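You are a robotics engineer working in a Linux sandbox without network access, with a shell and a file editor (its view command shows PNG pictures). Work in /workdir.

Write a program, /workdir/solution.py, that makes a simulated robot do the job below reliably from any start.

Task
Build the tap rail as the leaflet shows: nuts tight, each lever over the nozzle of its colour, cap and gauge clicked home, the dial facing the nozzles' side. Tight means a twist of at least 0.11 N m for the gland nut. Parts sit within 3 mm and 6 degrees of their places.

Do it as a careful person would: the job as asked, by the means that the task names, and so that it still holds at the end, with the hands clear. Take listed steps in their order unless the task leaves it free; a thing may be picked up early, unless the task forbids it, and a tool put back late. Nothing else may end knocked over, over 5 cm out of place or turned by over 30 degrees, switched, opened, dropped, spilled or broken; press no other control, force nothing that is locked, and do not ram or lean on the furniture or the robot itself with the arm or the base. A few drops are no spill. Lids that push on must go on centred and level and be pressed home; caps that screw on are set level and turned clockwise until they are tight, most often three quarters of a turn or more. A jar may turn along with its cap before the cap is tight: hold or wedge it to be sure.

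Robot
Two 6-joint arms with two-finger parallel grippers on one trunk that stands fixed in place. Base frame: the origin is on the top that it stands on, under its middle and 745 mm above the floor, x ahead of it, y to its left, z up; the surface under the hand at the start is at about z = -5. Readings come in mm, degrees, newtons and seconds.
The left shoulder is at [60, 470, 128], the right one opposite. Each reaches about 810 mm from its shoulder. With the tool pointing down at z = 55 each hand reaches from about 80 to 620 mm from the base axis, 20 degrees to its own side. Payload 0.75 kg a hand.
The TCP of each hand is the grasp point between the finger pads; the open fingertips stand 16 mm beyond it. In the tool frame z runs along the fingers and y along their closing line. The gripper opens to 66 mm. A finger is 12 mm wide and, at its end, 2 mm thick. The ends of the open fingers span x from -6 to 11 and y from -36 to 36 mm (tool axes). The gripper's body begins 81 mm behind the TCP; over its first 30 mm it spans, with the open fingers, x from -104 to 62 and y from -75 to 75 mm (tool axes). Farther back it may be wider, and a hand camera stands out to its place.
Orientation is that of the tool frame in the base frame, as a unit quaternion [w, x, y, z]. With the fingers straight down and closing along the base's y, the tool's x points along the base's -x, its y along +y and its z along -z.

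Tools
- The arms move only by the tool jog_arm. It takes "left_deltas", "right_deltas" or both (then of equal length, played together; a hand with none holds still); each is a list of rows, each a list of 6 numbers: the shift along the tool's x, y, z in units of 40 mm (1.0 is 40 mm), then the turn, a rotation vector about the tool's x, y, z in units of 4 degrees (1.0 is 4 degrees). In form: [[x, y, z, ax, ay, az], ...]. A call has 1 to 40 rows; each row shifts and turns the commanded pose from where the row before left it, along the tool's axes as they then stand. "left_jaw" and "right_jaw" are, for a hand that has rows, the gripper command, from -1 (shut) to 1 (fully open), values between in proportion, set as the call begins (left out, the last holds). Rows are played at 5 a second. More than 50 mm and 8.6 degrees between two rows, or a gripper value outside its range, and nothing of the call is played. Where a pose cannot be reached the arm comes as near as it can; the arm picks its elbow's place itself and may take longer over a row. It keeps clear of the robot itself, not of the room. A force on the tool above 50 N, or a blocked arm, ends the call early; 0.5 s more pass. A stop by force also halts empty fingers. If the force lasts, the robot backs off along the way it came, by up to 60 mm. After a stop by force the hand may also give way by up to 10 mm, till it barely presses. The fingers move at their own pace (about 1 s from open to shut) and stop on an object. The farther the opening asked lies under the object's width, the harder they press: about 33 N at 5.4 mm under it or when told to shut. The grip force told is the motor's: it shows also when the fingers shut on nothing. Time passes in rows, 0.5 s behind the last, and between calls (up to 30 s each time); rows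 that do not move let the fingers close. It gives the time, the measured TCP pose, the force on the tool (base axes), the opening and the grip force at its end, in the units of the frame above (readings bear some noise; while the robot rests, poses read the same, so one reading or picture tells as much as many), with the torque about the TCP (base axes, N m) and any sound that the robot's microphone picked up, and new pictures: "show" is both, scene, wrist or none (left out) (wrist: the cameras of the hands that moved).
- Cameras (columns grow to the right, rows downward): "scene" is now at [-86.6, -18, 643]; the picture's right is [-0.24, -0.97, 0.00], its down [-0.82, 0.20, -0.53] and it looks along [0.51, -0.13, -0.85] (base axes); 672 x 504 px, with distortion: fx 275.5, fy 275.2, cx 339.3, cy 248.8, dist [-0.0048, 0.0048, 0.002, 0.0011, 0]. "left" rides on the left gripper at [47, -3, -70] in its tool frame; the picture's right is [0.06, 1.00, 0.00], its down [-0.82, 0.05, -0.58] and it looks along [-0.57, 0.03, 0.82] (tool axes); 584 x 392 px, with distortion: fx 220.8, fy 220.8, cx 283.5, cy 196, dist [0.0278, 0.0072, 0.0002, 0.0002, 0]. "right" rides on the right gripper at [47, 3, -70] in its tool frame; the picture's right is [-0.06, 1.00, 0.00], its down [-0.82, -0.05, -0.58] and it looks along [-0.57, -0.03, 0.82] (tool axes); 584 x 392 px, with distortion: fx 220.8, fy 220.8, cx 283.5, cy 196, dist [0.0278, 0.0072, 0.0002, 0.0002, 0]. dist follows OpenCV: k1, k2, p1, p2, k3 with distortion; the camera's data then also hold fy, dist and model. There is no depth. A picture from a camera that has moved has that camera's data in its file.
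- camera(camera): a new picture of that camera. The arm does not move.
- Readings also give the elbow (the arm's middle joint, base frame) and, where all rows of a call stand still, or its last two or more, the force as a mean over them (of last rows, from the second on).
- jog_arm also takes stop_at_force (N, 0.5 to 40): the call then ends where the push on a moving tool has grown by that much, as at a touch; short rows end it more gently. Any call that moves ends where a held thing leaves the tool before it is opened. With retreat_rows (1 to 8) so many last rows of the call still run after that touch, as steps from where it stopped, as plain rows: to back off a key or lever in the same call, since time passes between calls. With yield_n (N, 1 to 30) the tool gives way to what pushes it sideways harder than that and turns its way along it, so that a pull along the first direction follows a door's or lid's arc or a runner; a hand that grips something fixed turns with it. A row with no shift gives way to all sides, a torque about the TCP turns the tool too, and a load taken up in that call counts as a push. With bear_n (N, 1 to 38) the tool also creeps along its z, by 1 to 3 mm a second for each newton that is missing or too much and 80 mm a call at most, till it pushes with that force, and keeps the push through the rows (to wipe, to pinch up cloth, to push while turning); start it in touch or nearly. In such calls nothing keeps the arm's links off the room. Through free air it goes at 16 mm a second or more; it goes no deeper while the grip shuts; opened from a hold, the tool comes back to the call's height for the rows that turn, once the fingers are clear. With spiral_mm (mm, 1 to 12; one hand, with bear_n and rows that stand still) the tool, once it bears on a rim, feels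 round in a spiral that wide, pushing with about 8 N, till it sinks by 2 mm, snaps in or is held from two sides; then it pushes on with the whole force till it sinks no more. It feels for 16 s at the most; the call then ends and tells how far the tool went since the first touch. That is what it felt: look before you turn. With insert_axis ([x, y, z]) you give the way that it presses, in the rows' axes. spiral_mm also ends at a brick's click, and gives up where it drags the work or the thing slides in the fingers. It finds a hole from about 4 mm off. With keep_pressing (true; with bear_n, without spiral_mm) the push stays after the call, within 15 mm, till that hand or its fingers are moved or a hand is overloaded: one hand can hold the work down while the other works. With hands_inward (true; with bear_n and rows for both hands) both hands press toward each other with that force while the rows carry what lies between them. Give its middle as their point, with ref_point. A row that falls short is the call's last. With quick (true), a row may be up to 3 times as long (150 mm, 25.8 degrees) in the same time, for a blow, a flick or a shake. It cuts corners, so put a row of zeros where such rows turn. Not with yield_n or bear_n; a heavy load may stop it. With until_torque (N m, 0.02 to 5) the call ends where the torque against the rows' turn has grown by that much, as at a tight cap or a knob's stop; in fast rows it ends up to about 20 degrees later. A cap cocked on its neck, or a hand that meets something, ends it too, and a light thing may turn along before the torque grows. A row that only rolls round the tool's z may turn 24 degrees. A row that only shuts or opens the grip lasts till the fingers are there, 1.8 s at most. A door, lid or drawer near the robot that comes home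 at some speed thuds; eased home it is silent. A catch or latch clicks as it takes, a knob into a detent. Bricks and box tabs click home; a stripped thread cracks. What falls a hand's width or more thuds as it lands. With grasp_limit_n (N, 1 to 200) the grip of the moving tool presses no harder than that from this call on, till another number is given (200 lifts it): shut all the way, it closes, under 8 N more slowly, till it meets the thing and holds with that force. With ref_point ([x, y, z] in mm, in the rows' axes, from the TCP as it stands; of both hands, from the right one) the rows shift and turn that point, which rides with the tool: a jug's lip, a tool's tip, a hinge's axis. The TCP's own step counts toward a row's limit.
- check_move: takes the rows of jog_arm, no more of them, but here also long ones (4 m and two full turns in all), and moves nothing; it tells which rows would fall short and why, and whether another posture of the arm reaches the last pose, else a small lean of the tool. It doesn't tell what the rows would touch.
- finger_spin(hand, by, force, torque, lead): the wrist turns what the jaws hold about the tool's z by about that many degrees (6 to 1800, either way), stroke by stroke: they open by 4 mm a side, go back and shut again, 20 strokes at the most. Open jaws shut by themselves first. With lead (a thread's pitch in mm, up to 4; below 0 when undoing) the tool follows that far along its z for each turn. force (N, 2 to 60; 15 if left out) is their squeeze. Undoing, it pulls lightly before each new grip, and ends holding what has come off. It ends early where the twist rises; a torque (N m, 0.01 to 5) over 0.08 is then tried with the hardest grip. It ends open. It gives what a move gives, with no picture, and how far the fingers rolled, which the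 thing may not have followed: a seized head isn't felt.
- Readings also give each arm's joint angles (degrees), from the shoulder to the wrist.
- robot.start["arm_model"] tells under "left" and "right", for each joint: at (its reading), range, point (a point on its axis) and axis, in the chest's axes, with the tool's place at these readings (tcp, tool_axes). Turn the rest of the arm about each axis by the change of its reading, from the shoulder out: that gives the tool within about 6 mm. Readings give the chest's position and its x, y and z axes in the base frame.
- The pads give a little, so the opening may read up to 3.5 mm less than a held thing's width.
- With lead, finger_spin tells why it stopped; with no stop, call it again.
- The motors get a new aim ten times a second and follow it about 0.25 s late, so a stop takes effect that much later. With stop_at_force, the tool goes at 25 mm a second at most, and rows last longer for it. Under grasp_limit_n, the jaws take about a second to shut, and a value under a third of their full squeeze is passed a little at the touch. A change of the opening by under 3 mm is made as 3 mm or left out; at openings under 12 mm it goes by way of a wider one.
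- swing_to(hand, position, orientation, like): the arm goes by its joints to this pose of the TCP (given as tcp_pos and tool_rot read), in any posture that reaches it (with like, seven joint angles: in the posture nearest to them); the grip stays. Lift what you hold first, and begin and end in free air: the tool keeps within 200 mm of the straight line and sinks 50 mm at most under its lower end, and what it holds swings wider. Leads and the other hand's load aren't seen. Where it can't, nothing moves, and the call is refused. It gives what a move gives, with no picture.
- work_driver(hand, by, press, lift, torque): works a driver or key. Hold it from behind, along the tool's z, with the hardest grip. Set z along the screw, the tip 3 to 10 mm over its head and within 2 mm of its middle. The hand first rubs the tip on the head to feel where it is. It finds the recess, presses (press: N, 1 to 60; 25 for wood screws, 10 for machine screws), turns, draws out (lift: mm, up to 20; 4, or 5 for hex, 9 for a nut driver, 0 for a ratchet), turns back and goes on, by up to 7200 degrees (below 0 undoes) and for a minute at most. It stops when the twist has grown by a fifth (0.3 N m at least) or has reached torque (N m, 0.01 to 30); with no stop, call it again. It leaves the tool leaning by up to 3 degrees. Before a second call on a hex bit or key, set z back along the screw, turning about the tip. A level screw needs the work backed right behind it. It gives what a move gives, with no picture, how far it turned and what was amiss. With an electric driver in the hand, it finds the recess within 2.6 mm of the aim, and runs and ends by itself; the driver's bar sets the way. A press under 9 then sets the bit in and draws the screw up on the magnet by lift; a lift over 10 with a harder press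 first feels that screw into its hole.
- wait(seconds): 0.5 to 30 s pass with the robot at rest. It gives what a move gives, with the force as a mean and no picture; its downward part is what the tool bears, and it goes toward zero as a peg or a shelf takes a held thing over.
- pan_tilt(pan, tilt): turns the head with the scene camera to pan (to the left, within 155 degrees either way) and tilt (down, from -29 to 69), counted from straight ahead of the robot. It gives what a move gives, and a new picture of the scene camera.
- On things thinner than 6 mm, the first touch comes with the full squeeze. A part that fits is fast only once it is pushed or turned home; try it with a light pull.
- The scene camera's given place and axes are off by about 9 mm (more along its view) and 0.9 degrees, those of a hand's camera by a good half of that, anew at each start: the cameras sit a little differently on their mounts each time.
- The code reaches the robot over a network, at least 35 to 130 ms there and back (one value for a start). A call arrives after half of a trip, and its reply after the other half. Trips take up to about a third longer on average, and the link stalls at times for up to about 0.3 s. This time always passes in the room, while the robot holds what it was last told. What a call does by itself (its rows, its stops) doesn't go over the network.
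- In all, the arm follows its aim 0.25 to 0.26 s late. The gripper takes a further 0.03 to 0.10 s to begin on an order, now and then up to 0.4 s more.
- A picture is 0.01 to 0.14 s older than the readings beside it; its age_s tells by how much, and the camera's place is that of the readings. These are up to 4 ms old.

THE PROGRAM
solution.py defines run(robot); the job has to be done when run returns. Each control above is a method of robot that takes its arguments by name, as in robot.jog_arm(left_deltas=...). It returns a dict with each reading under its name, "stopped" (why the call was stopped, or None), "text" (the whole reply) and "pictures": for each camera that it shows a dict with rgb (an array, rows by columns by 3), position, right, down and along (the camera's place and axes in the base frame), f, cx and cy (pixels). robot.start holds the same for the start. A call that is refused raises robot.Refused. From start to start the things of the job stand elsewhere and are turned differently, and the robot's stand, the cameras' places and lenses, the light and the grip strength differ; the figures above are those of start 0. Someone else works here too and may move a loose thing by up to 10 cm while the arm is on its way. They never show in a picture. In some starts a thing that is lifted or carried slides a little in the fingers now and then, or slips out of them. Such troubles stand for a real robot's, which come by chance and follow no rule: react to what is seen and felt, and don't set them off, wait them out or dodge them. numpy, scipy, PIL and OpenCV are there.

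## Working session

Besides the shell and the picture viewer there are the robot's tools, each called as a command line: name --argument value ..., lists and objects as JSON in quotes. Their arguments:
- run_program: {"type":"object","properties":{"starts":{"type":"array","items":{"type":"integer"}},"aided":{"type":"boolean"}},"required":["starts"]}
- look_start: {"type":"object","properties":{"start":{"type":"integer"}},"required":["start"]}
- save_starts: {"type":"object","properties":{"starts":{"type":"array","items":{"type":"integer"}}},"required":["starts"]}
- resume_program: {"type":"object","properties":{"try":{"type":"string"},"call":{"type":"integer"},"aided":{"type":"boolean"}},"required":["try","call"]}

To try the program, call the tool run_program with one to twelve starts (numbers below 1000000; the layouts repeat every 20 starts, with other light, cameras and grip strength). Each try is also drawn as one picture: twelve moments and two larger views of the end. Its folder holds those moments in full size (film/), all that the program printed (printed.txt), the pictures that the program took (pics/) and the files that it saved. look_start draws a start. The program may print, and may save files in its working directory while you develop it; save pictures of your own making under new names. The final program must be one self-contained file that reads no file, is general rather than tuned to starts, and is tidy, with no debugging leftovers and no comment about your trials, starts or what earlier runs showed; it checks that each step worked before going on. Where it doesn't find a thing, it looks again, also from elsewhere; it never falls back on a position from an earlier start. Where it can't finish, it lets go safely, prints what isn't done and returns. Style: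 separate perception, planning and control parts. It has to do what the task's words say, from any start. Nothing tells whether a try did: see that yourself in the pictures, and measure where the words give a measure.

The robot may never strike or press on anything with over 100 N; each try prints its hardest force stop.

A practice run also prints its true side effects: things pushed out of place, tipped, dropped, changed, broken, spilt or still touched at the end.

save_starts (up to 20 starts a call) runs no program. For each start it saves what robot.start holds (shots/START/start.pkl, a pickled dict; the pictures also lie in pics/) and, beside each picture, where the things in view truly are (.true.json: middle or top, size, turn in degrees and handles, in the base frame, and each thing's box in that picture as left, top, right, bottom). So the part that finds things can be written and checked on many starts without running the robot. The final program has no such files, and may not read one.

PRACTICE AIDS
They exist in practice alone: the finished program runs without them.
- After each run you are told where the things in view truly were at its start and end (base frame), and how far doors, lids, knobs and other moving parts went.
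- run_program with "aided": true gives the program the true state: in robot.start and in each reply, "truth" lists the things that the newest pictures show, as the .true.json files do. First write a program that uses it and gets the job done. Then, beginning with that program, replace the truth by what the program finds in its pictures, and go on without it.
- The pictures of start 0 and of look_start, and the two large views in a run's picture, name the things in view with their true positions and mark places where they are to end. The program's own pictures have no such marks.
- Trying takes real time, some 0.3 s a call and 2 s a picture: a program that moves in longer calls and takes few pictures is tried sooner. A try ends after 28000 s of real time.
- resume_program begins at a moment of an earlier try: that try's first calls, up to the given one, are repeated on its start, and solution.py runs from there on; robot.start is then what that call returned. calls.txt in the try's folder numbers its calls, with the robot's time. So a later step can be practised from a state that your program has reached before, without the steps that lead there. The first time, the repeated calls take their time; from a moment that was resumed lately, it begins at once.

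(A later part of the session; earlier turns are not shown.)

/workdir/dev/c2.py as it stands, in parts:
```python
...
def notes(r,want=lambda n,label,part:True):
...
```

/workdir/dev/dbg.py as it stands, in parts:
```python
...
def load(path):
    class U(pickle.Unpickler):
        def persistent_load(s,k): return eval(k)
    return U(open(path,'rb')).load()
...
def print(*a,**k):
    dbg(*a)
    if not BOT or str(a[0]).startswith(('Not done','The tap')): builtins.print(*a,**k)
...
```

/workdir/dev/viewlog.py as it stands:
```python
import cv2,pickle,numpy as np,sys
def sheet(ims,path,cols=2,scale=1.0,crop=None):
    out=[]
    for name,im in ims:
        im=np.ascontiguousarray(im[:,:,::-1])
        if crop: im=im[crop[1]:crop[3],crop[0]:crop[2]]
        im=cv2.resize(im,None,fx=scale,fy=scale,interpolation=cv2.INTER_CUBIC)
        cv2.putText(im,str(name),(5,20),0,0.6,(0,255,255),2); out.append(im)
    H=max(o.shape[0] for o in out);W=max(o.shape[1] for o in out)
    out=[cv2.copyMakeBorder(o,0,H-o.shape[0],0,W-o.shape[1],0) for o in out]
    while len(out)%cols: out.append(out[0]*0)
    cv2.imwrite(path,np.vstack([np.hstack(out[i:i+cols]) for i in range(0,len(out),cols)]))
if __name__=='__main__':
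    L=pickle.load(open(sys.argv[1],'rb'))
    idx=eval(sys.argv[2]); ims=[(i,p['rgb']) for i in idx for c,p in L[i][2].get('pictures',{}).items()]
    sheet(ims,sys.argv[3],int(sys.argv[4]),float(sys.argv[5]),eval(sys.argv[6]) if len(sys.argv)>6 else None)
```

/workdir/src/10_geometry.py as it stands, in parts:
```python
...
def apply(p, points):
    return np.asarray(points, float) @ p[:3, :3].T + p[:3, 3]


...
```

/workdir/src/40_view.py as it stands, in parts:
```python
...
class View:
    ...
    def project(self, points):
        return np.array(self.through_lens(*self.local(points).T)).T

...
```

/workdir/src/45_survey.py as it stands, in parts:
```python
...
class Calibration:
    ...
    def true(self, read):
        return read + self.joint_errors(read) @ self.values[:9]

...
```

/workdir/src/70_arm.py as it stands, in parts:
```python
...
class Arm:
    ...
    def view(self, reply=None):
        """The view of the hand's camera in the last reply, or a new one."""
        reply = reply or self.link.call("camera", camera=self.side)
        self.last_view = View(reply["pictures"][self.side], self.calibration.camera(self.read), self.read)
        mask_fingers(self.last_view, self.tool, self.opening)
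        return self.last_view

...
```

run_program --starts '[101,102,103,114,117,107,109,110]' --aided true

```text
start 101: the program ran to its end; ended at 1137 s after 621 calls; force stops 0; side effects: none; picture: runs/035_start101/film.png
truly, at the start (base frame, mm): tap rail middle [272.0, -47.0, 27.0], turned -19.0 degrees; taper plug middle [352.0, 256.0, 37.0], turned 84.0 degrees; red tap lever middle [466.0, -436.0, 17.0], turned -90.0 degrees; taper plug middle [409.0, 171.0, 37.0], turned -136.0 degrees; yellow tap lever middle [230.0, -252.0, 9.0], turned -98.0 degrees; taper plug middle [366.0, 177.0, 37.0], turned -51.0 degrees; blue tap lever middle [393.0, -270.0, 17.0], turned -59.0 degrees; gland nut middle [272.0, 319.0, 14.0], turned 13.0 degrees; gland nut middle [390.0, 318.0, 17.0], turned 46.0 degrees; gland nut middle [248.0, 117.0, 17.0], turned 10.0 degrees; blanking cap middle [153.0, 225.0, 10.0], turned 27.0 degrees; pressure gauge middle [326.0, -438.0, 21.0], turned 129.0 degrees; tap rail parts board middle [311.0, 215.0, 13.0], turned -87.0 degrees; tap rail leaflet middle [585.0, -80.0, 132.0], turned -86.0 degrees; tap rail parts board middle [363.0, -351.0, 12.0], turned -90.0 degrees
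truly, at the end (base frame, mm): tap rail middle [271.0, -48.0, 27.0], turned -19.0 degrees; taper plug middle [334.0, -70.0, 56.0], turned -20.0 degrees; red tap lever middle [203.0, -44.0, 78.0], turned -19.0 degrees; taper plug middle [209.0, -27.0, 56.0], turned 161.0 degrees; yellow tap lever middle [266.0, -65.0, 78.0], turned -19.0 degrees; taper plug middle [272.0, -48.0, 56.0], turned -19.0 degrees; blue tap lever middle [328.0, -87.0, 78.0], turned -20.0 degrees; gland nut middle [334.0, -70.0, 53.0], turned -90.0 degrees; gland nut middle [271.0, -48.0, 53.0], turned 10.0 degrees; gland nut middle [209.0, -26.0, 53.0], turned -20.0 degrees; blanking cap middle [158.0, -9.0, 43.0], turned 21.0 degrees; pressure gauge middle [385.0, -88.0, 67.0], turned -19.0 degrees; tap rail parts board middle [361.0, -352.0, 12.0], turned -90.0 degrees; tap rail parts board middle [311.0, 215.0, 13.0], turned -87.0 degrees
The tap rail is built.

start 102: the program ran to its end; ended at 1075 s after 586 calls; force stops 0; side effects: none; picture: runs/035_start102/film.png
truly, at the start (base frame, mm): tap rail middle [259.0, 62.0, 20.0], turned -159.0 degrees; taper plug middle [288.0, 366.0, 30.0], turned 28.0 degrees; red tap lever middle [260.0, -111.0, 10.0], turned -86.0 degrees; taper plug middle [404.0, 308.0, 30.0], turned 142.0 degrees; yellow tap lever middle [306.0, -293.0, 10.0], turned -116.0 degrees; taper plug middle [208.0, 298.0, 30.0], turned -5.0 degrees; blue tap lever middle [349.0, -214.0, 7.0], turned 99.0 degrees; gland nut middle [328.0, 458.0, 6.0], turned 176.0 degrees; gland nut middle [258.0, 465.0, 7.0], turned 155.0 degrees; gland nut middle [285.0, 313.0, 10.0], turned -32.0 degrees; blanking cap middle [240.0, 387.0,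 13.0], turned 75.0 degrees; pressure gauge middle [271.0, -179.0, 14.0], turned 150.0 degrees; tap rail parts board middle [299.0, 351.0, 6.0], turned -97.0 degrees; tap rail leaflet middle [528.0, 38.0, 125.0], turned -97.0 degrees; tap rail parts board middle [228.0, -204.0, 5.0], turned -97.0 degrees
truly, at the end (base frame, mm): tap rail middle [258.0, 63.0, 20.0], turned -159.0 degrees; taper plug middle [320.0, 86.0, 49.0], turned 21.0 degrees; red tap lever middle [314.0, 103.0, 71.0], turned -159.0 degrees; taper plug middle [196.0, 39.0, 49.0], turned 21.0 degrees; yellow tap lever middle [252.0, 79.0, 71.0], turned -159.0 degrees; taper plug middle [258.0, 62.0, 49.0], turned 21.0 degrees; blue tap lever middle [190.0, 56.0, 71.0], turned -159.0 degrees; gland nut middle [320.0, 86.0, 46.0], turned 92.0 degrees; gland nut middle [258.0, 63.0, 46.0], turned 36.0 degrees; gland nut middle [197.0, 39.0, 46.0], turned -72.0 degrees; blanking cap middle [370.0, 105.0, 36.0], turned 50.0 degrees; pressure gauge middle [146.0, 20.0, 60.0], turned -159.0 degrees; tap rail parts board middle [300.0, 351.0, 6.0], turned -97.0 degrees; tap rail parts board middle [228.0, -204.0, 5.0], turned -97.0 degrees
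The tap rail is built.

start 103: the program ran to its end; ended at 1403 s after 769 calls; force stops 0; side effects: none; picture: runs/035_start103/film.png
truly, at the start (base frame, mm): tap rail middle [343.0, 81.0, 26.0], turned -40.0 degrees; taper plug middle [315.0, 499.0, 9.0], turned 14.0 degrees; red tap lever middle [483.0, -246.0, 16.0], turned -157.0 degrees; taper plug middle [359.0, 323.0, 37.0], turned -61.0 degrees; yellow tap lever middle [487.0, -141.0, 13.0], turned -126.0 degrees; taper plug middle [414.0, 368.0, 27.0], turned 164.0 degrees; blue tap lever middle [429.0, -258.0, 16.0], turned 163.0 degrees; gland nut middle [331.0, 387.0, 16.0], turned -33.0 degrees; gland nut middle [228.0, 416.0, 16.0], turned 121.0 degrees; gland nut middle [239.0, 252.0, 16.0], turned -109.0 degrees; blanking cap middle [163.0, 351.0, 10.0], turned -78.0 degrees; pressure gauge middle [239.0, -129.0, 16.0], turned 158.0 degrees; tap rail parts board middle [373.0, -199.0, 12.0], turned -82.0 degrees; tap rail leaflet middle [607.0, 70.0, 132.0], turned -80.0 degrees; tap rail parts board middle [294.0, 356.0, 12.0], turned -82.0 degrees
truly, at the end (base frame, mm): tap rail middle [342.0, 83.0, 26.0], turned -40.0 degrees; red tap lever middle [280.0, 112.0, 78.0], turned -40.0 degrees; yellow tap lever middle [330.0, 69.0, 78.0], turned -40.0 degrees; blue tap lever middle [380.0, 26.0, 78.0], turned -41.0 degrees; gland nut middle [392.0, 41.0, 52.0], turned -73.0 degrees; gland nut middle [342.0, 83.0, 52.0], turned 87.0 degrees; gland nut middle [291.0, 126.0, 52.0], turned -111.0 degrees; blanking cap middle [250.0, 161.0, 42.0], turned -24.0 degrees; pressure gauge middle [433.0, 6.0, 66.0], turned -40.0 degrees; tap rail parts board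 middle [294.0, 356.0, 12.0], turned -82.0 degrees; tap rail parts board middle [372.0, -199.0, 12.0], turned -82.0 degrees
The tap rail is built.

start 114: the program ran to its end; ended at 1254 s after 691 calls; force stops 0; side effects: none; picture: runs/035_start114/film.png
truly, at the start (base frame, mm): tap rail middle [219.0, -37.0, 22.0], turned -150.0 degrees; taper plug middle [287.0, 315.0, 33.0], turned 52.0 degrees; red tap lever middle [332.0, -238.0, 12.0], turned -98.0 degrees; taper plug middle [225.0, 251.0, 33.0], turned 24.0 degrees; yellow tap lever middle [252.0, -182.0, 4.0], turned -174.0 degrees; taper plug middle [391.0, 152.0, 5.0], turned 14.0 degrees; blue tap lever middle [397.0, -320.0, 12.0], turned 77.0 degrees; gland nut middle [215.0, 327.0, 12.0], turned -169.0 degrees; gland nut middle [170.0, 220.0, 12.0], turned -118.0 degrees; gland nut middle [277.0, 222.0, 12.0], turned -94.0 degrees; blanking cap middle [163.0, 346.0, 15.0], turned -39.0 degrees; pressure gauge middle [311.0, -364.0, 16.0], turned 75.0 degrees; tap rail leaflet middle [531.0, 48.0, 128.0], turned -82.0 degrees; tap rail parts board middle [247.0, 258.0, 8.0], turned -82.0 degrees; tap rail parts board middle [321.0, -297.0, 8.0], turned -82.0 degrees
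truly, at the end (base frame, mm): tap rail middle [219.0, -37.0, 22.0], turned -150.0 degrees; taper plug middle [276.0, -4.0, 52.0], turned 30.0 degrees; red tap lever middle [267.0, 12.0, 74.0], turned -150.0 degrees; taper plug middle [220.0, -37.0, 52.0], turned 29.0 degrees; yellow tap lever middle [211.0, -21.0, 74.0], turned 29.0 degrees; blue tap lever middle [154.0, -54.0, 74.0], turned -150.0 degrees; gland nut middle [219.0, -37.0, 48.0], turned 161.0 degrees; gland nut middle [276.0, -4.0, 48.0], turned -132.0 degrees; gland nut middle [162.0, -70.0, 48.0], turned -132.0 degrees; blanking cap middle [323.0, 23.0, 38.0], turned -60.0 degrees; pressure gauge middle [116.0, -98.0, 62.0], turned -150.0 degrees; tap rail parts board middle [321.0, -297.0, 8.0], turned -82.0 degrees; tap rail parts board middle [247.0, 258.0, 8.0], turned -82.0 degrees
The tap rail is built.

start 117: the program ran to its end; ended at 1085 s after 571 calls; force stops 0; side effects: none; picture: runs/035_start117/film.png
truly, at the start (base frame, mm): tap rail middle [260.0, 7.0, 18.0], turned 163.0 degrees; taper plug middle [352.0, 344.0, 28.0], turned -23.0 degrees; red tap lever middle [398.0, -254.0, 8.0], turned 142.0 degrees; taper plug middle [249.0, 271.0, 28.0], turned 145.0 degrees; yellow tap lever middle [266.0, -303.0, 8.0], turned 99.0 degrees; taper plug middle [404.0, 209.0, 0.0], turned 90.0 degrees; blue tap lever middle [302.0, -222.0, 8.0], turned -15.0 degrees; gland nut middle [201.0, 339.0, 8.0], turned 52.0 degrees; gland nut middle [167.0, 160.0, 8.0], turned -111.0 degrees; gland nut middle [281.0, 197.0, 8.0], turned 75.0 degrees; blanking cap middle [104.0, 256.0, 1.0], turned -75.0 degrees; pressure gauge middle [322.0, -358.0, 12.0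], turned -101.0 degrees; tap rail parts board middle [249.0, 254.0, 4.0], turned -88.0 degrees; tap rail leaflet middle [532.0, 2.0, 123.0], turned -86.0 degrees; tap rail parts board middle [296.0, -309.0, 3.0], turned -84.0 degrees
truly, at the end (base frame, mm): tap rail middle [260.0, 7.0, 18.0], turned 163.0 degrees; taper plug middle [259.0, 7.0, 47.0], turned -17.0 degrees; red tap lever middle [328.0, 5.0, 69.0], turned 163.0 degrees; taper plug middle [323.0, -12.0, 47.0], turned 163.0 degrees; yellow tap lever middle [265.0, 24.0, 69.0], turned 163.0 degrees; taper plug middle [197.0, 26.0, 47.0], turned 162.0 degrees; blue tap lever middle [202.0, 43.0, 69.0], turned 162.0 degrees; gland nut middle [323.0, -12.0, 44.0], turned 23.0 degrees; gland nut middle [197.0, 26.0, 44.0], turned -121.0 degrees; gland nut middle [260.0, 7.0, 44.0], turned 57.0 degrees; blanking cap middle [374.0, -28.0, 34.0], turned -48.0 degrees; pressure gauge middle [145.0, 42.0, 58.0], turned 163.0 degrees; tap rail parts board middle [296.0, -309.0, 3.0], turned -84.0 degrees; tap rail parts board middle [249.0, 254.0, 4.0], turned -88.0 degrees
The tap rail is built.

start 107: the program ran to its end; ended at 1282 s after 661 calls; force stops 0; side effects: none; picture: runs/035_start107/film.png
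truly, at the start (base frame, mm): tap rail middle [329.0, -65.0, 23.0], turned -97.0 degrees; taper plug middle [413.0, 177.0, 33.0], turned -180.0 degrees; red tap lever middle [365.0, -416.0, 13.0], turned 156.0 degrees; taper plug middle [493.0, 171.0, 6.0], turned -90.0 degrees; yellow tap lever middle [437.0, -411.0, 10.0], turned 40.0 degrees; taper plug middle [401.0, 218.0, 33.0], turned -54.0 degrees; blue tap lever middle [406.0, -272.0, 13.0], turned -66.0 degrees; gland nut middle [291.0, 295.0, 13.0], turned -13.0 degrees; gland nut middle [212.0, 212.0, 9.0], turned -104.0 degrees; gland nut middle [303.0, 167.0, 13.0], turned -33.0 degrees; blanking cap middle [238.0, 319.0, 16.0], turned -93.0 degrees; pressure gauge middle [235.0, -279.0, 17.0], turned 2.0 degrees; tap rail parts board middle [319.0, -340.0, 8.0], turned -91.0 degrees; tap rail leaflet middle [578.0, -55.0, 128.0], turned -85.0 degrees; tap rail parts board middle [331.0, 220.0, 9.0], turned -91.0 degrees
truly, at the end (base frame, mm): tap rail middle [327.0, -68.0, 23.0], turned -97.0 degrees; taper plug middle [327.0, -68.0, 52.0], turned 83.0 degrees; red tap lever middle [317.0, 0.0, 74.0], turned -97.0 degrees; taper plug middle [318.0, -134.0, 52.0], turned -97.0 degrees; yellow tap lever middle [309.0, -66.0, 74.0], turned -97.0 degrees; taper plug middle [335.0, -2.0, 52.0], turned -97.0 degrees; blue tap lever middle [300.0, -131.0, 74.0], turned -97.0 degrees; gland nut middle [335.0, -3.0, 49.0], turned -37.0 degrees; gland nut middle [327.0, -68.0, 49.0], turned -16.0 degrees; gland nut middle [318.0, -134.0, 49.0], turned -169.0 degrees; blanking cap middle [341.0, 51.0, 39.0], turned -114.0 degrees; pressure gauge middle [312.0, -187.0, 63.0], turned -98.0 degrees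; tap rail parts board middle [319.0, -340.0, 8.0], turned -91.0 degrees; tap rail parts board middle [331.0, 220.0, 9.0], turned -91.0 degrees
The tap rail is built.

start 109: the program ran to its end; ended at 1223 s after 657 calls; force stops 0; side effects: none; picture: runs/035_start109/film.png
truly, at the start (base frame, mm): tap rail middle [284.0, 15.0, 17.0], turned -31.0 degrees; taper plug middle [265.0, 452.0, 0.0], turned -12.0 degrees; red tap lever middle [405.0, -332.0, 5.0], turned 23.0 degrees; taper plug middle [331.0, 350.0, 28.0], turned -83.0 degrees; yellow tap lever middle [483.0, -252.0, 7.0], turned 40.0 degrees; taper plug middle [285.0, 386.0, 28.0], turned -143.0 degrees; blue tap lever middle [348.0, -242.0, 7.0], turned -131.0 degrees; gland nut middle [244.0, 257.0, 7.0], turned -89.0 degrees; gland nut middle [284.0, 330.0, 7.0], turned -167.0 degrees; gland nut middle [325.0, 176.0, -3.0], turned -81.0 degrees; blanking cap middle [162.0, 354.0, 0.0], turned -131.0 degrees; pressure gauge middle [415.0, -156.0, 11.0], turned 75.0 degrees; tap rail parts board middle [370.0, -226.0, 3.0], turned -86.0 degrees; tap rail leaflet middle [615.0, -5.0, 123.0], turned -82.0 degrees; tap rail parts board middle [310.0, 319.0, 3.0], turned -83.0 degrees
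truly, at the end (base frame, mm): tap rail middle [285.0, 18.0, 17.0], turned -32.0 degrees; taper plug middle [341.0, -17.0, 47.0], turned 148.0 degrees; red tap lever middle [220.0, 38.0, 69.0], turned -32.0 degrees; taper plug middle [285.0, 18.0, 47.0], turned 147.0 degrees; yellow tap lever middle [276.0, 3.0, 69.0], turned -33.0 degrees; taper plug middle [229.0, 54.0, 47.0], turned 148.0 degrees; blue tap lever middle [332.0, -33.0, 69.0], turned -32.0 degrees; gland nut middle [229.0, 53.0, 43.0], turned -104.0 degrees; gland nut middle [341.0, -17.0, 43.0], turned 146.0 degrees; gland nut middle [285.0, 18.0, 43.0], turned -88.0 degrees; blanking cap middle [184.0, 82.0, 33.0], turned -169.0 degrees; pressure gauge middle [387.0, -46.0, 57.0], turned -32.0 degrees; tap rail parts board middle [310.0, 319.0, 3.0], turned -83.0 degrees; tap rail parts board middle [370.0, -226.0, 3.0], turned -86.0 degrees
The tap rail is built.

start 110: the program ran to its end; ended at 1136 s after 620 calls; force stops 0; side effects: none; picture: runs/035_start110/film.png
truly, at the start (base frame, mm): tap rail middle [240.0, -13.0, 22.0], turned -145.0 degrees; taper plug middle [323.0, 316.0, 33.0], turned 158.0 degrees; red tap lever middle [220.0, -227.0, 12.0], turned -21.0 degrees; taper plug middle [360.0, 111.0, 5.0], turned -166.0 degrees; yellow tap lever middle [409.0, -388.0, 12.0], turned -56.0 degrees; taper plug middle [209.0, 239.0, 33.0], turned 87.0 degrees; blue tap lever middle [406.0, -274.0, 12.0], turned -74.0 degrees; gland nut middle [189.0, 346.0, 10.0], turned -74.0 degrees; gland nut middle [117.0, 207.0, 9.0], turned -165.0 degrees; gland nut middle [265.0, 207.0, 12.0], turned 180.0 degrees; blanking cap middle [123.0, 289.0, 15.0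], turned -109.0 degrees; pressure gauge middle [278.0, -417.0, 16.0], turned -148.0 degrees; tap rail parts board middle [231.0, 245.0, 8.0], turned -82.0 degrees; tap rail leaflet middle [523.0, 46.0, 128.0], turned -86.0 degrees; tap rail parts board middle [305.0, -306.0, 8.0], turned -81.0 degrees
truly, at the end (base frame, mm): tap rail middle [240.0, -13.0, 22.0], turned -145.0 degrees; red tap lever middle [284.0, 39.0, 74.0], turned -145.0 degrees; taper plug middle [294.0, 24.0, 52.0], turned 35.0 degrees; yellow tap lever middle [230.0, 2.0, 74.0], turned -145.0 degrees; taper plug middle [240.0, -13.0, 52.0], turned 35.0 degrees; blue tap lever middle [175.0, -36.0, 74.0], turned -146.0 degrees; gland nut middle [186.0, -50.0, 48.0], turned -169.0 degrees; gland nut middle [240.0, -13.0, 48.0], turned -127.0 degrees; gland nut middle [294.0, 25.0, 48.0], turned 172.0 degrees; blanking cap middle [339.0, 56.0, 38.0], turned -83.0 degrees; pressure gauge middle [141.0, -81.0, 62.0], turned -145.0 degrees; tap rail parts board middle [305.0, -306.0, 8.0], turned -81.0 degrees; tap rail parts board middle [231.0, 245.0, 8.0], turned -82.0 degrees
The tap rail is built.
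```

```bash
cd /workdir/dev; ./SB 35; for d in ../runs/035*; do grep -o "MEM.*" $d/log.txt | tail -1; done
```

```text
== 035_start101 621 total real 1151 cpu 125
382 CHANGED tap rail [272.0 -47.0 27.0] -19.00 0 -> [271.0 -49.0 27.0] -19.00 0
583 CHANGED tap rail parts board [363.0 -351.0 12.0] -90.00 0 -> [361.0 -352.0 12.0] -90.00 0
== 035_start102 586 total real 1114 cpu 117
== 035_start103 769 total real 1427 cpu 166
287 nut of the blue tap, tight: the gland nut is no longer where it was
287 SETBACK lose < locate < reach < grasp < pick
547 blanking cap, clicked home: the blanking cap is not in its seat
547 SETBACK lose < inspect < leave < set_in
563 blanking cap, clicked home: the blanking cap can't go in as it is held
563 SETBACK take_aim < insert < set_in
573 blanking cap, clicked home: the blanking cap is no longer where it was
573 SETBACK lose < locate < put < put_away < free_hand < advance < do
381 CHANGED tap rail [343.0 81.0 26.0] -40.00 0 -> [342.0 83.0 26.0] -40.00 0
633 CHANGED blanking cap [250.0 161.0 44.0] -24.00 0 -> [250.0 161.0 42.0] -24.00 0
== 035_start107 661 total real 1253 cpu 148
327 nut of the blue tap, tight: the gland nut can't go in as it is held
327 SETBACK set_in
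464 yellow lever over its nozzle: the yellow lever is no longer where it was
464 SETBACK lose < locate < reach < grasp < pick
251 CHANGED tap rail [329.0 -65.0 23.0] -97.00 0 -> [329.0 -67.0 23.0] -97.00 0
575 CHANGED tap rail [329.0 -67.0 23.0] -97.00 0 -> [327.0 -68.0 23.0] -97.00 0
== 035_start109 657 total real 1188 cpu 139
153 nut of the red tap, tight: the gland nut is no longer where it was
153 SETBACK lose < locate < reach < grasp < pick
243 CHANGED tap rail [284.0 15.0 17.0] -31.00 0 -> [285.0 18.0 17.0] -32.00 0
527 CHANGED red tap lever [219.0 39.0 69.0] -33.00 5 -> [221.0 38.0 69.0] -30.00 5
544 CHANGED blanking cap [184.0 82.0 35.0] -170.00 0 -> [184.0 82.0 33.0] -169.00 0
== 035_start110 620 total real 1146 cpu 113
567 CHANGED blanking cap [339.0 55.0 40.0] -83.00 0 -> [339.0 56.0 38.0] -83.00 0
== 035_start114 691 total real 1297 cpu 135
162 plug of the blue tap: the taper plug can't go in as it is held
162 SETBACK take_aim < insert < set_in
374 nut of the blue tap, tight: the gland nut is no longer where it was
374 SETBACK lose < locate < reach < grasp < pick
640 CHANGED blanking cap [323.0 23.0 40.0] -60.00 0 -> [323.0 23.0 38.0] -60.00 0
== 035_start117 571 total real 1108 cpu 127
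249 nut of the yellow tap, tight: the gland nut is no longer where it was
249 SETBACK lose < locate < reach < grasp < pick
MEM peak 244 now 223
MEM peak 243 now 222
MEM peak 250 now 220
MEM peak 238 now 212
MEM peak 238 now 212
MEM peak 243 now 243
MEM peak 239 now 213
MEM peak 244 now 220
```

```bash
cd /workdir/dev; grep -H "END.*lever" ../runs/0[23]*/log.txt | grep -v "tilt [0-9]$" | cut -c1-140 | head -20; grep "yellow lever" ../runs/035_start114/log.txt | cut -c1-160 | head -30; ls ../runs/035_start114/film; grep -n "def lever_shape" -A22 ../src/25_models.py
```

```text
../runs/025_start1/log.txt:915 END red tap lever [-66.6 -19.1 81.0] yaw 0.00 tilt 14
../runs/025_start1/log.txt:915 END yellow tap lever [-31.5 -249.9 7.0] yaw -37.00 tilt 180
../runs/025_start3/log.txt:939 END yellow tap lever [-0.3 -18.4 81.0] yaw 179.00 tilt 173
../runs/025_start3/log.txt:939 END blue tap lever [66.9 -18.8 79.0] yaw -180.00 tilt 175
../runs/025_start4/log.txt:506 END red tap lever [-65.5 -18.0 79.0] yaw -180.00 tilt 175
../runs/027_start1/log.txt:590 END yellow tap lever [0.8 -18.0 78.0] yaw -179.00 tilt 175
../runs/027_start4/log.txt:595 END red tap lever [-66.0 -18.9 79.0] yaw -180.00 tilt 175
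../runs/028_start3/log.txt:364 END yellow tap lever [254.1 -70.0 14.0] yaw -83.00 tilt 16
../runs/030_start19/log.txt:738 END blue tap lever [65.5 -17.9 79.0] yaw -180.00 tilt 175
../runs/030_start54/log.txt:706 END yellow tap lever [0.3 -17.5 79.0] yaw -180.00 tilt 175
../runs/034_start101/log.txt:60 END yellow tap lever [27.0 -207.5 9.0] yaw -79.00 tilt 90
../runs/035_start114/log.txt:691 END yellow tap lever [-1.1 -17.9 79.0] yaw 179.00 tilt 175
27 found yellow lever q 0.79 307 [271.2 -176.2 2.8] yaw5 tilt90 T[-2.0 2.8 2.8] yaw-174 tilt90
503 ===== yellow lever over its nozzle real 1036 cpu 114 sim 935.8
504 MOVE yellow lever [256.4 -184.6 1.4] right hold (0 -18 7) tilts 30 60 open 66.00 to [280.1 -231.6 2.5] table cost 17.12 cpu 118
505 locate yellow lever q 0.83 143 [-2.2 1.5 1.1 0.1 0.0 0.2] yaw6 tilt90 T[0.2 1.3 1.7] yaw-174 tilt90
506 locate yellow lever q 0.89 133 [-0.2 -0.2 -1.8 1.3 0.1 0.6] yaw20 tilt91 T[0.3 1.7 3.6] yaw-174 tilt90
511 in hand yellow lever q 0.96 125 [0.2 0.0 0.0 -0.1 -1.0 0.1] yaw7 tilt90 T[1.5 1.6 0.8] yaw-176 tilt90
513 in hand yellow lever q 0.89 114 [-1.7 -0.0 3.2 0.1 -1.6 0.1] yaw-30 tilt1 T[-0.6 3.4 2.5] yaw150 tilt179
521 locate yellow lever q 0.97 179 [0.2 1.0 0.2 -0.3 -0.5 -0.1] yaw-30 tilt1 T[-2.2 4.1 2.3] yaw150 tilt180
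521 MOVE yellow lever [272.4 -244.0 9.7] right hold (0 0 7) tilts 1 0 open 35.90 to [217.9 -39.5 64.5] seat cost 1.07 cpu 119
522 locate yellow lever q 0.91 182 [-3.8 2.3 0.6 0.0 -0.2 -0.2] yaw-30 tilt1 T[1.6 1.7 1.8] yaw150 tilt180
523 locate yellow lever q 0.84 190 [0.4 -0.0 0.1 0.3 0.1 0.3] yaw-30 tilt1 T[1.2 1.8 1.8] yaw150 tilt180
528 in hand yellow lever q 0.62 101 [1.1 -0.0 -0.1 0.1 2.1 -0.1] yaw-30 tilt2 T[2.4 1.5 1.5] yaw150 tilt179
530 in hand yellow lever q 0.62 101 [-0.1 0.1 0.2 -0.1 -0.3 -0.1] yaw-159 tilt0 T[0.6 0.7 3.3] yaw21 tilt179
531 in hand yellow lever q 0.61 96 [0.3 0.0 -0.3 -0.1 0.9 0.2] yaw-159 tilt1 T[1.5 0.0 2.3] yaw21 tilt179
547 inspect yellow lever q 0.93 159 [0.3 -2.1 -0.2 -5.4 -0.7 -1.2] yaw-151 tilt5 T[1.5 0.8 3.0] yaw29 tilt175
548 inspect yellow lever q 0.90 376 [1.1 0.4 -1.0 -0.4 -1.7 0.1] yaw-151 tilt6 T[1.2 1.1 4.3] yaw29 tilt175
548 sits yellow lever [-1.4 0.7 0.0 5.7 -0.6 -1.1]
682 inspect yellow lever q 0.86 195 [-0.8 -0.0 0.0 0.7 1.0 0.3] yaw-151 tilt5 T[0.8 2.1 3.9] yaw29 tilt175
682 sits yellow lever [-0.7 0.3 0.1 4.6 -1.2 -0.8]
00_0s.png
01_34s.png
02_90s.png
03_133s.png
04_207s.png
05_319s.png
06_441s.png
07_672s.png
08_791s.png
09_925s.png
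10_1141s.png
11_1254s.png
136:def lever_shape():
137-    """A lever, with its hole about z and its handle toward -y."""
138-    s = Shape()
139-    s.box((-9.95, -10, 0), (9.95, 9.8, 14))
140-    s.box((-6.2, -45.8, 0), (6.2, -10, 14))
141-    side = [(9.95, 9.8), (9.95, -8.8), (5.85, -15), (6.8, -45.8)]
142-    plan = side + [(-x, y) for x, y in side[::-1]]
143-    for z in (0.25, 13.75):
144-        s.loop([(x, y, z) for x, y in plan], [7, 3, 10, 5, 10, 3, 7, 7])
145-    hole = [(-3.85, -5.15, 0), (3.85, -5.15, 0), (3.85, 5.15, 0), (-3.85, 5.15, 0)]
146-    for frame in shift(0, 0, 14), turn(Y, 180):
147-        s.loop(apply(frame, hole), [4, 5], 1)
148-    return s
149-
150-
151-def gauge_shape():
152-    """The gauge, with z from the tip of its stem upward and its dial toward -y."""
153-    s, body = Shape(), shift(0, 0, 51.5) @ turn(X, -90)
154-    s.cone(24, -6.3, 24, 10.4, 6, body)
155-    s.cone(25, -11.2, 25, -6.3, 2, body)
156-    for radius, z, count in (22.8, -11.2, 36), (25, -11.2, 44), (25, -6.3, 44), (24, 10.4, 44):
157-        s.ring(radius, z, count, 0, body)
158-    s.cone(6.05, 0, 6.05, 15.9, 6)
```

View /workdir/runs/035_start114/film.png

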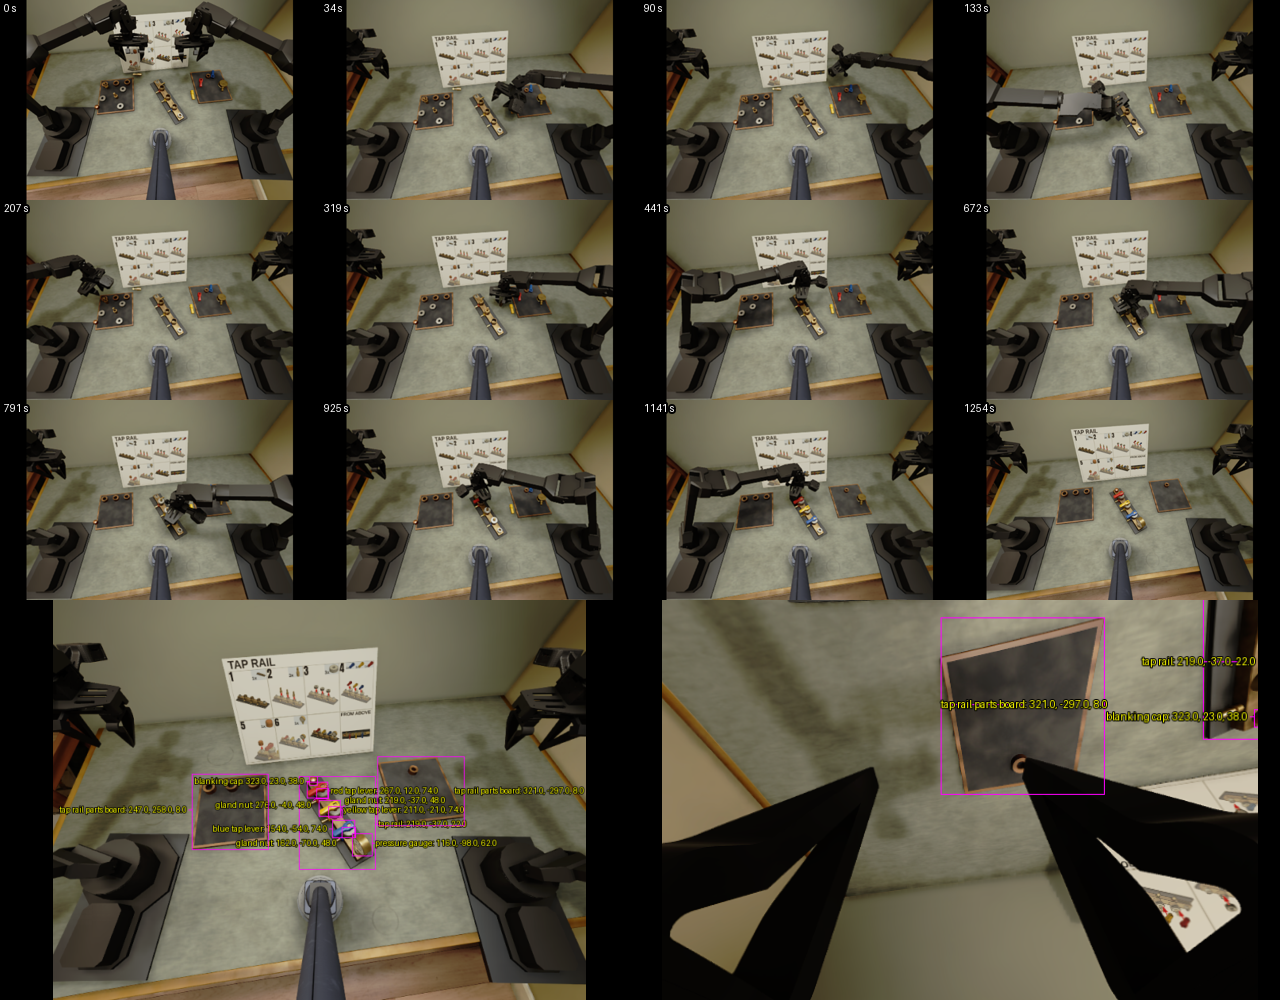

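```bash
cd /workdir/dev; cat nv.py; cat r1.py | head -40; grep "locate.*lever\|in hand.*lever" ../runs/035_start114/log.txt | cut -c1-40 | tr '\n' ';'
```

```text
from c2 import *
# nv.py run 'expr on n,label,name' [size cols pad]
a=sys.argv; size=eval(a[3]) if len(a)>3 else 330; cols=int(a[4]) if len(a)>4 else 4; pad=int(a[5]) if len(a)>5 else 15
ims=[]
for r in a[1].split(','):
  for N in notes(r,lambda n,label,part:eval(a[2],dict(n=n,label=label,name=part.kind.name if part else ''))):
    ims.append((f'{N.n} {N.label}',overlay(N.shape,N.view,N.pose,size=size,pad=pad) if size>5 else overlay(N.shape,N.view,N.pose,scale=size,pad=1000)))
sheet(ims[:24],'/workdir/v.png',min(cols,len(ims)))
from c2 import *
def ck(r,n):
    f=max((int(os.path.basename(x)[2:-4]),x) for x in glob.glob(rundir(r)+'/ck*.pkl') if int(os.path.basename(x)[2:-4])<=n)[1]
    return load(f)[1]
def at(r,n,arm):
    J=np.load(rundir(r)+'/jlog.npy'); x=J[(J[:,0]<=n)&(J[:,1]==arm.linkage.sign)][-1]; return arm.calibration.true(x[9:15])
if __name__=='__main__':
  job=ck('27_4',382); arm=job.crew.arms['right']; q=at('27_4',382,arm); e=arm.linkage.joints(job.crew.parking(1)); sp=job.crew.space(arm,66)
  print(q,e,arm.linkage.tool(q)[:3,3],sp.gap(q),sp.gap(e),polar(arm.linkage,q),polar(arm.linkage,e))
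  a,b=polar(arm.linkage,q),polar(arm.linkage,e)
  for h in range(0,200,15):
    j=from_polar(arm.linkage,a+[0,0,h,0,0,0]); g=sp.gaps(j); print(h,j,g.min().round(),g.argmin()-len(sp.balls),apply(inverse(job.crew.bench.frame),arm.linkage.tool(j)[:3,3]))
  print(sp.route(q,e) is None)
467 locate red lever q 0.89 160 [-3.4 1.;468 locate red lever q 0.86 186 [-0.2 0.;473 in hand red lever q 0.60 94 [-0.2 -0;474 in hand red lever q 0.57 85 [0.0 0.1;475 in hand red lever q 0.55 80 [-0.5 0.;490 locate red lever q 0.79 115 [-0.3 0.;491 locate red lever q 0.86 162 [-0.1 -0;496 in hand red lever q 0.71 114 [-0.0 0;505 locate yellow lever q 0.83 143 [-2.2;506 locate yellow lever q 0.89 133 [-0.2;511 in hand yellow lever q 0.96 125 [0.2;513 in hand yellow lever q 0.89 114 [-1.;521 locate yellow lever q 0.97 179 [0.2 ;522 locate yellow lever q 0.91 182 [-3.8;523 locate yellow lever q 0.84 190 [0.4 ;528 in hand yellow lever q 0.62 101 [1.1;530 in hand yellow lever q 0.62 101 [-0.;531 in hand yellow lever q 0.61 96 [0.3 ;550 locate blue lever q 0.80 170 [-2.6 2;551 locate blue lever q 0.78 193 [-0.1 0;556 in hand blue lever q 0.70 167 [-0.9 ;558 in hand blue lever q 0.84 225 [0.0 0;565 locate blue lever q 0.85 189 [0.7 0.;566 locate blue lever q 0.92 175 [0.2 -0;567 locate blue lever q 0.82 174 [0.6 0.;572 in hand blue lever q 0.85 161 [-0.0 ;573 in hand blue lever q 0.55 73 [0.4 0.;574 in hand blue lever q 0.51 63 [-0.2 0;591 locate blue lever q 0.74 102 [-0.0 -;592 locate blue lever q 0.77 136 [0.0 0.;597 in hand blue lever q 0.49 55 [-0.2 0;
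```

```bash
cd /workdir/dev; cat > raw.py <<'EOF'
from c2 import *
# raw.py run:call,call run:call ... -> raw crops
ims=[]
for a in sys.argv[1:]:
  r,cs=a.split(':'); cs=eval(cs+',')
  for N in notes(r,lambda n,label,part:n in cs and part is not None):
    px=N.view.project(apply(N.pose,N.shape.points)); c=(px.min(0)+px.max(0))/2; h=int((px.max(0)-px.min(0)).max()/2+8)
    im=cv2.getRectSubPix(N.view.rgb,(2*h,2*h),tuple(np.rint(c)+.5)); im=cv2.resize(im,(400,400),interpolation=cv2.INTER_CUBIC)
    im=(255*(im/255.)**.75).astype(np.uint8); cv2.putText(im,f'{r} {N.n}',(4,14),0,.5,(255,255,255),1); ims.append(im)
while len(ims)%4: ims.append(ims[0]*0)
cv2.imwrite('/workdir/v.png',np.vstack([np.hstack(ims[i:i+4]) for i in range(0,len(ims),4)])[...,::-1])
EOF
grep "locate.*yellow lever\|inspect.*yellow lever" ../runs/035_start110/log.txt ../runs/035_start117/log.txt | cut -c1-70; python raw.py 35_114:505,506,511,513,521,522,523,548,467,468,550,551
```

```text
../runs/035_start110/log.txt:469 locate yellow lever q 0.94 190 [-1.2 
../runs/035_start110/log.txt:470 locate yellow lever q 0.85 190 [-0.4 
../runs/035_start110/log.txt:488 inspect yellow lever q 0.90 152 [0.5 
../runs/035_start110/log.txt:490 inspect yellow lever q 0.84 339 [0.1 
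../runs/035_start110/log.txt:611 inspect yellow lever q 0.98 248 [0.6 
../runs/035_start117/log.txt:438 locate yellow lever q 0.87 170 [1.2 -
../runs/035_start117/log.txt:439 locate yellow lever q 0.85 188 [-0.1 
../runs/035_start117/log.txt:460 inspect yellow lever q 0.89 145 [-0.8
../runs/035_start117/log.txt:462 inspect yellow lever q 0.89 309 [0.0 
../runs/035_start117/log.txt:564 inspect yellow lever q 0.92 221 [0.1 
```

View /workdir/v.png

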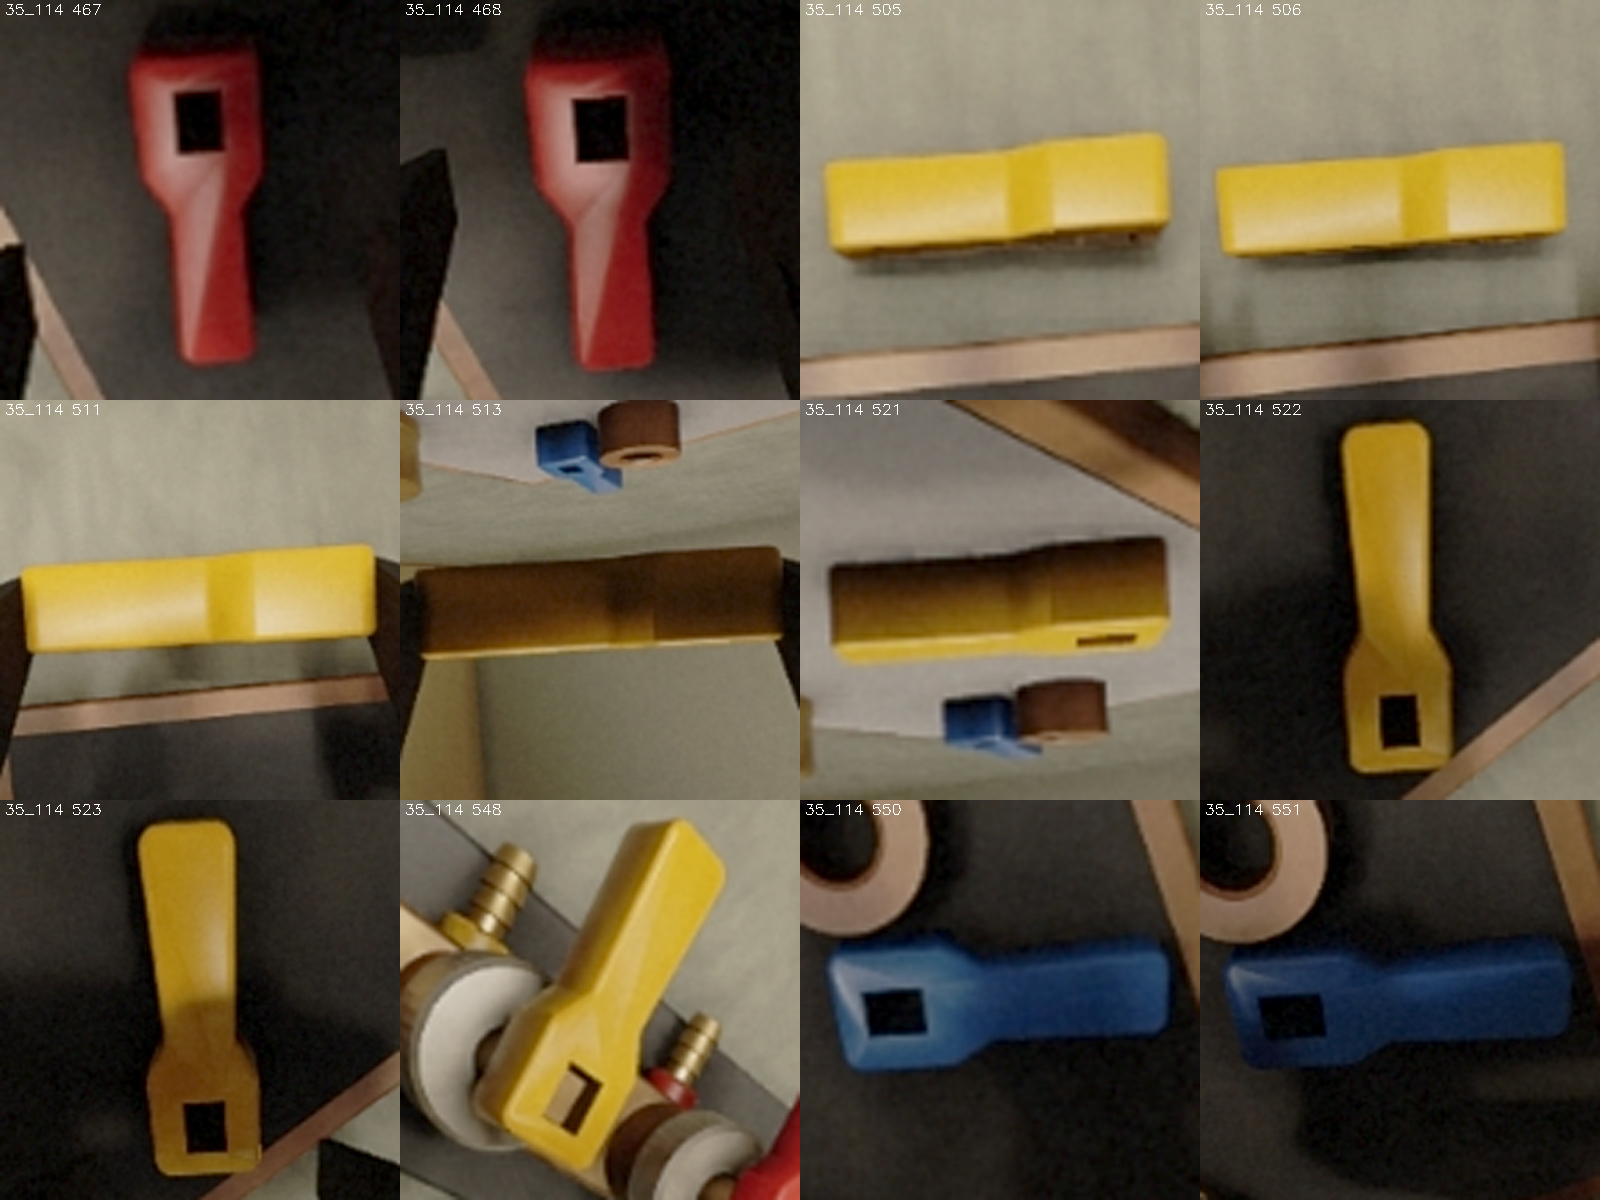

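```bash
cd /workdir; ls shots | wc -l; python - <<'EOF'
import json,glob,collections
R={}
for f in glob.glob('shots/*/pics/*.true.json'):
    s=int(f.split('/')[1]); d=json.load(open(f)); d=d if isinstance(d,list) else d.get('things',d)
    for t in d:
        if 'lever' in t['name'] and t['tilt']>40: R[s,t['name']]=t
for k in sorted(R,key=lambda k:(k[0]%20,k)): print(k,{a:b for a,b in R[k].items() if a not in('name','box')})
EOF
grep -H "found.*lever" runs/0[23]*/log.txt | grep -v "tilt[0-9]$\|tilt[123][0-9]$" | sed 's/runs.//; s/.log.txt//' | awk '{print $1,$3,$(NF-6),$(NF-5),$(NF-1),$NF}' | head -40
```

```text
20
(1, 'yellow tap lever') {'centre': [221.0, -253.0, 9.0], 'size': [20.0, 56.0, 14.0], 'yaw': -97.0, 'tilt': 90, 'foot_top_z': [-4.0, 21.0]}
(4, 'red tap lever') {'centre': [204.0, -349.0, 1.0], 'size': [20.0, 56.0, 14.0], 'yaw': -19.0, 'tilt': 90, 'foot_top_z': [-11.0, 14.0]}
(14, 'yellow tap lever') {'centre': [251.0, -184.0, 4.0], 'size': [20.0, 56.0, 14.0], 'yaw': -175.0, 'tilt': 90, 'foot_top_z': [-8.0, 17.0]}
025_start1:22 yellow yaw-91 tilt90 yaw-97 tilt90
025_start1:468 yellow yaw-140 tilt90 yaw40 tilt90
025_start1:546 yellow yaw144 tilt0 yaw-36 tilt180
025_start1:620 yellow yaw-133 tilt89 yaw-126 tilt90
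025_start1:676 yellow yaw-50 tilt90 yaw-55 tilt90
025_start1:702 yellow yaw-125 tilt1 yaw56 tilt180
025_start1:738 yellow yaw157 tilt0 yaw-23 tilt180
025_start1:821 yellow yaw121 tilt0 yaw-58 tilt180
025_start1:822 blue yaw-134 tilt90 yaw46 tilt90
025_start3:425 yellow yaw20 tilt0 yaw-159 tilt180
025_start3:460 yellow yaw-72 tilt98 yaw57 tilt90
025_start3:610 blue yaw-178 tilt90 yaw1 tilt90
025_start3:684 blue yaw40 tilt0 yaw-140 tilt180
025_start3:773 blue yaw-144 tilt90 yaw31 tilt90
025_start3:879 blue yaw-17 tilt90 yaw-14 tilt90
025_start4:23 red yaw162 tilt90 yaw-19 tilt90
027_start1:22 yellow yaw-91 tilt90 yaw-97 tilt90
027_start4:24 red yaw161 tilt90 yaw-19 tilt90
030_start19:524 blue yaw150 tilt0 yaw-29 tilt180
030_start19:556 blue yaw25 tilt90 yaw-155 tilt90
030_start54:26 yellow yaw21 tilt91 yaw-173 tilt90
031_start61:28 yellow yaw-95 tilt90 yaw-95 tilt90
032_start64:26 red yaw-18 tilt90 yaw-22 tilt90
034_start101:26 yellow yaw-95 tilt90 yaw-98 tilt90
035_start101:26 yellow yaw-93 tilt90 yaw-98 tilt90
035_start114:27 yellow yaw5 tilt90 yaw-174 tilt90
```

```bash
cd /workdir/dev; sed -i 's/(400,400)/(SZ,SZ)/; s/^ims=\[\]/ims=[]; SZ=int(os.environ.get("SZ",400)); C=1600\/\/SZ/; s/len(ims)%4/len(ims)%C/; s/ims\[i:i+4\]) for i in range(0,len(ims),4)/ims[i:i+C]) for i in range(0,len(ims),C)/' raw.py; SZ=530 python raw.py 35_114:506,513,548 35_110:490,470 35_117:462
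```

```text
(no output)
```

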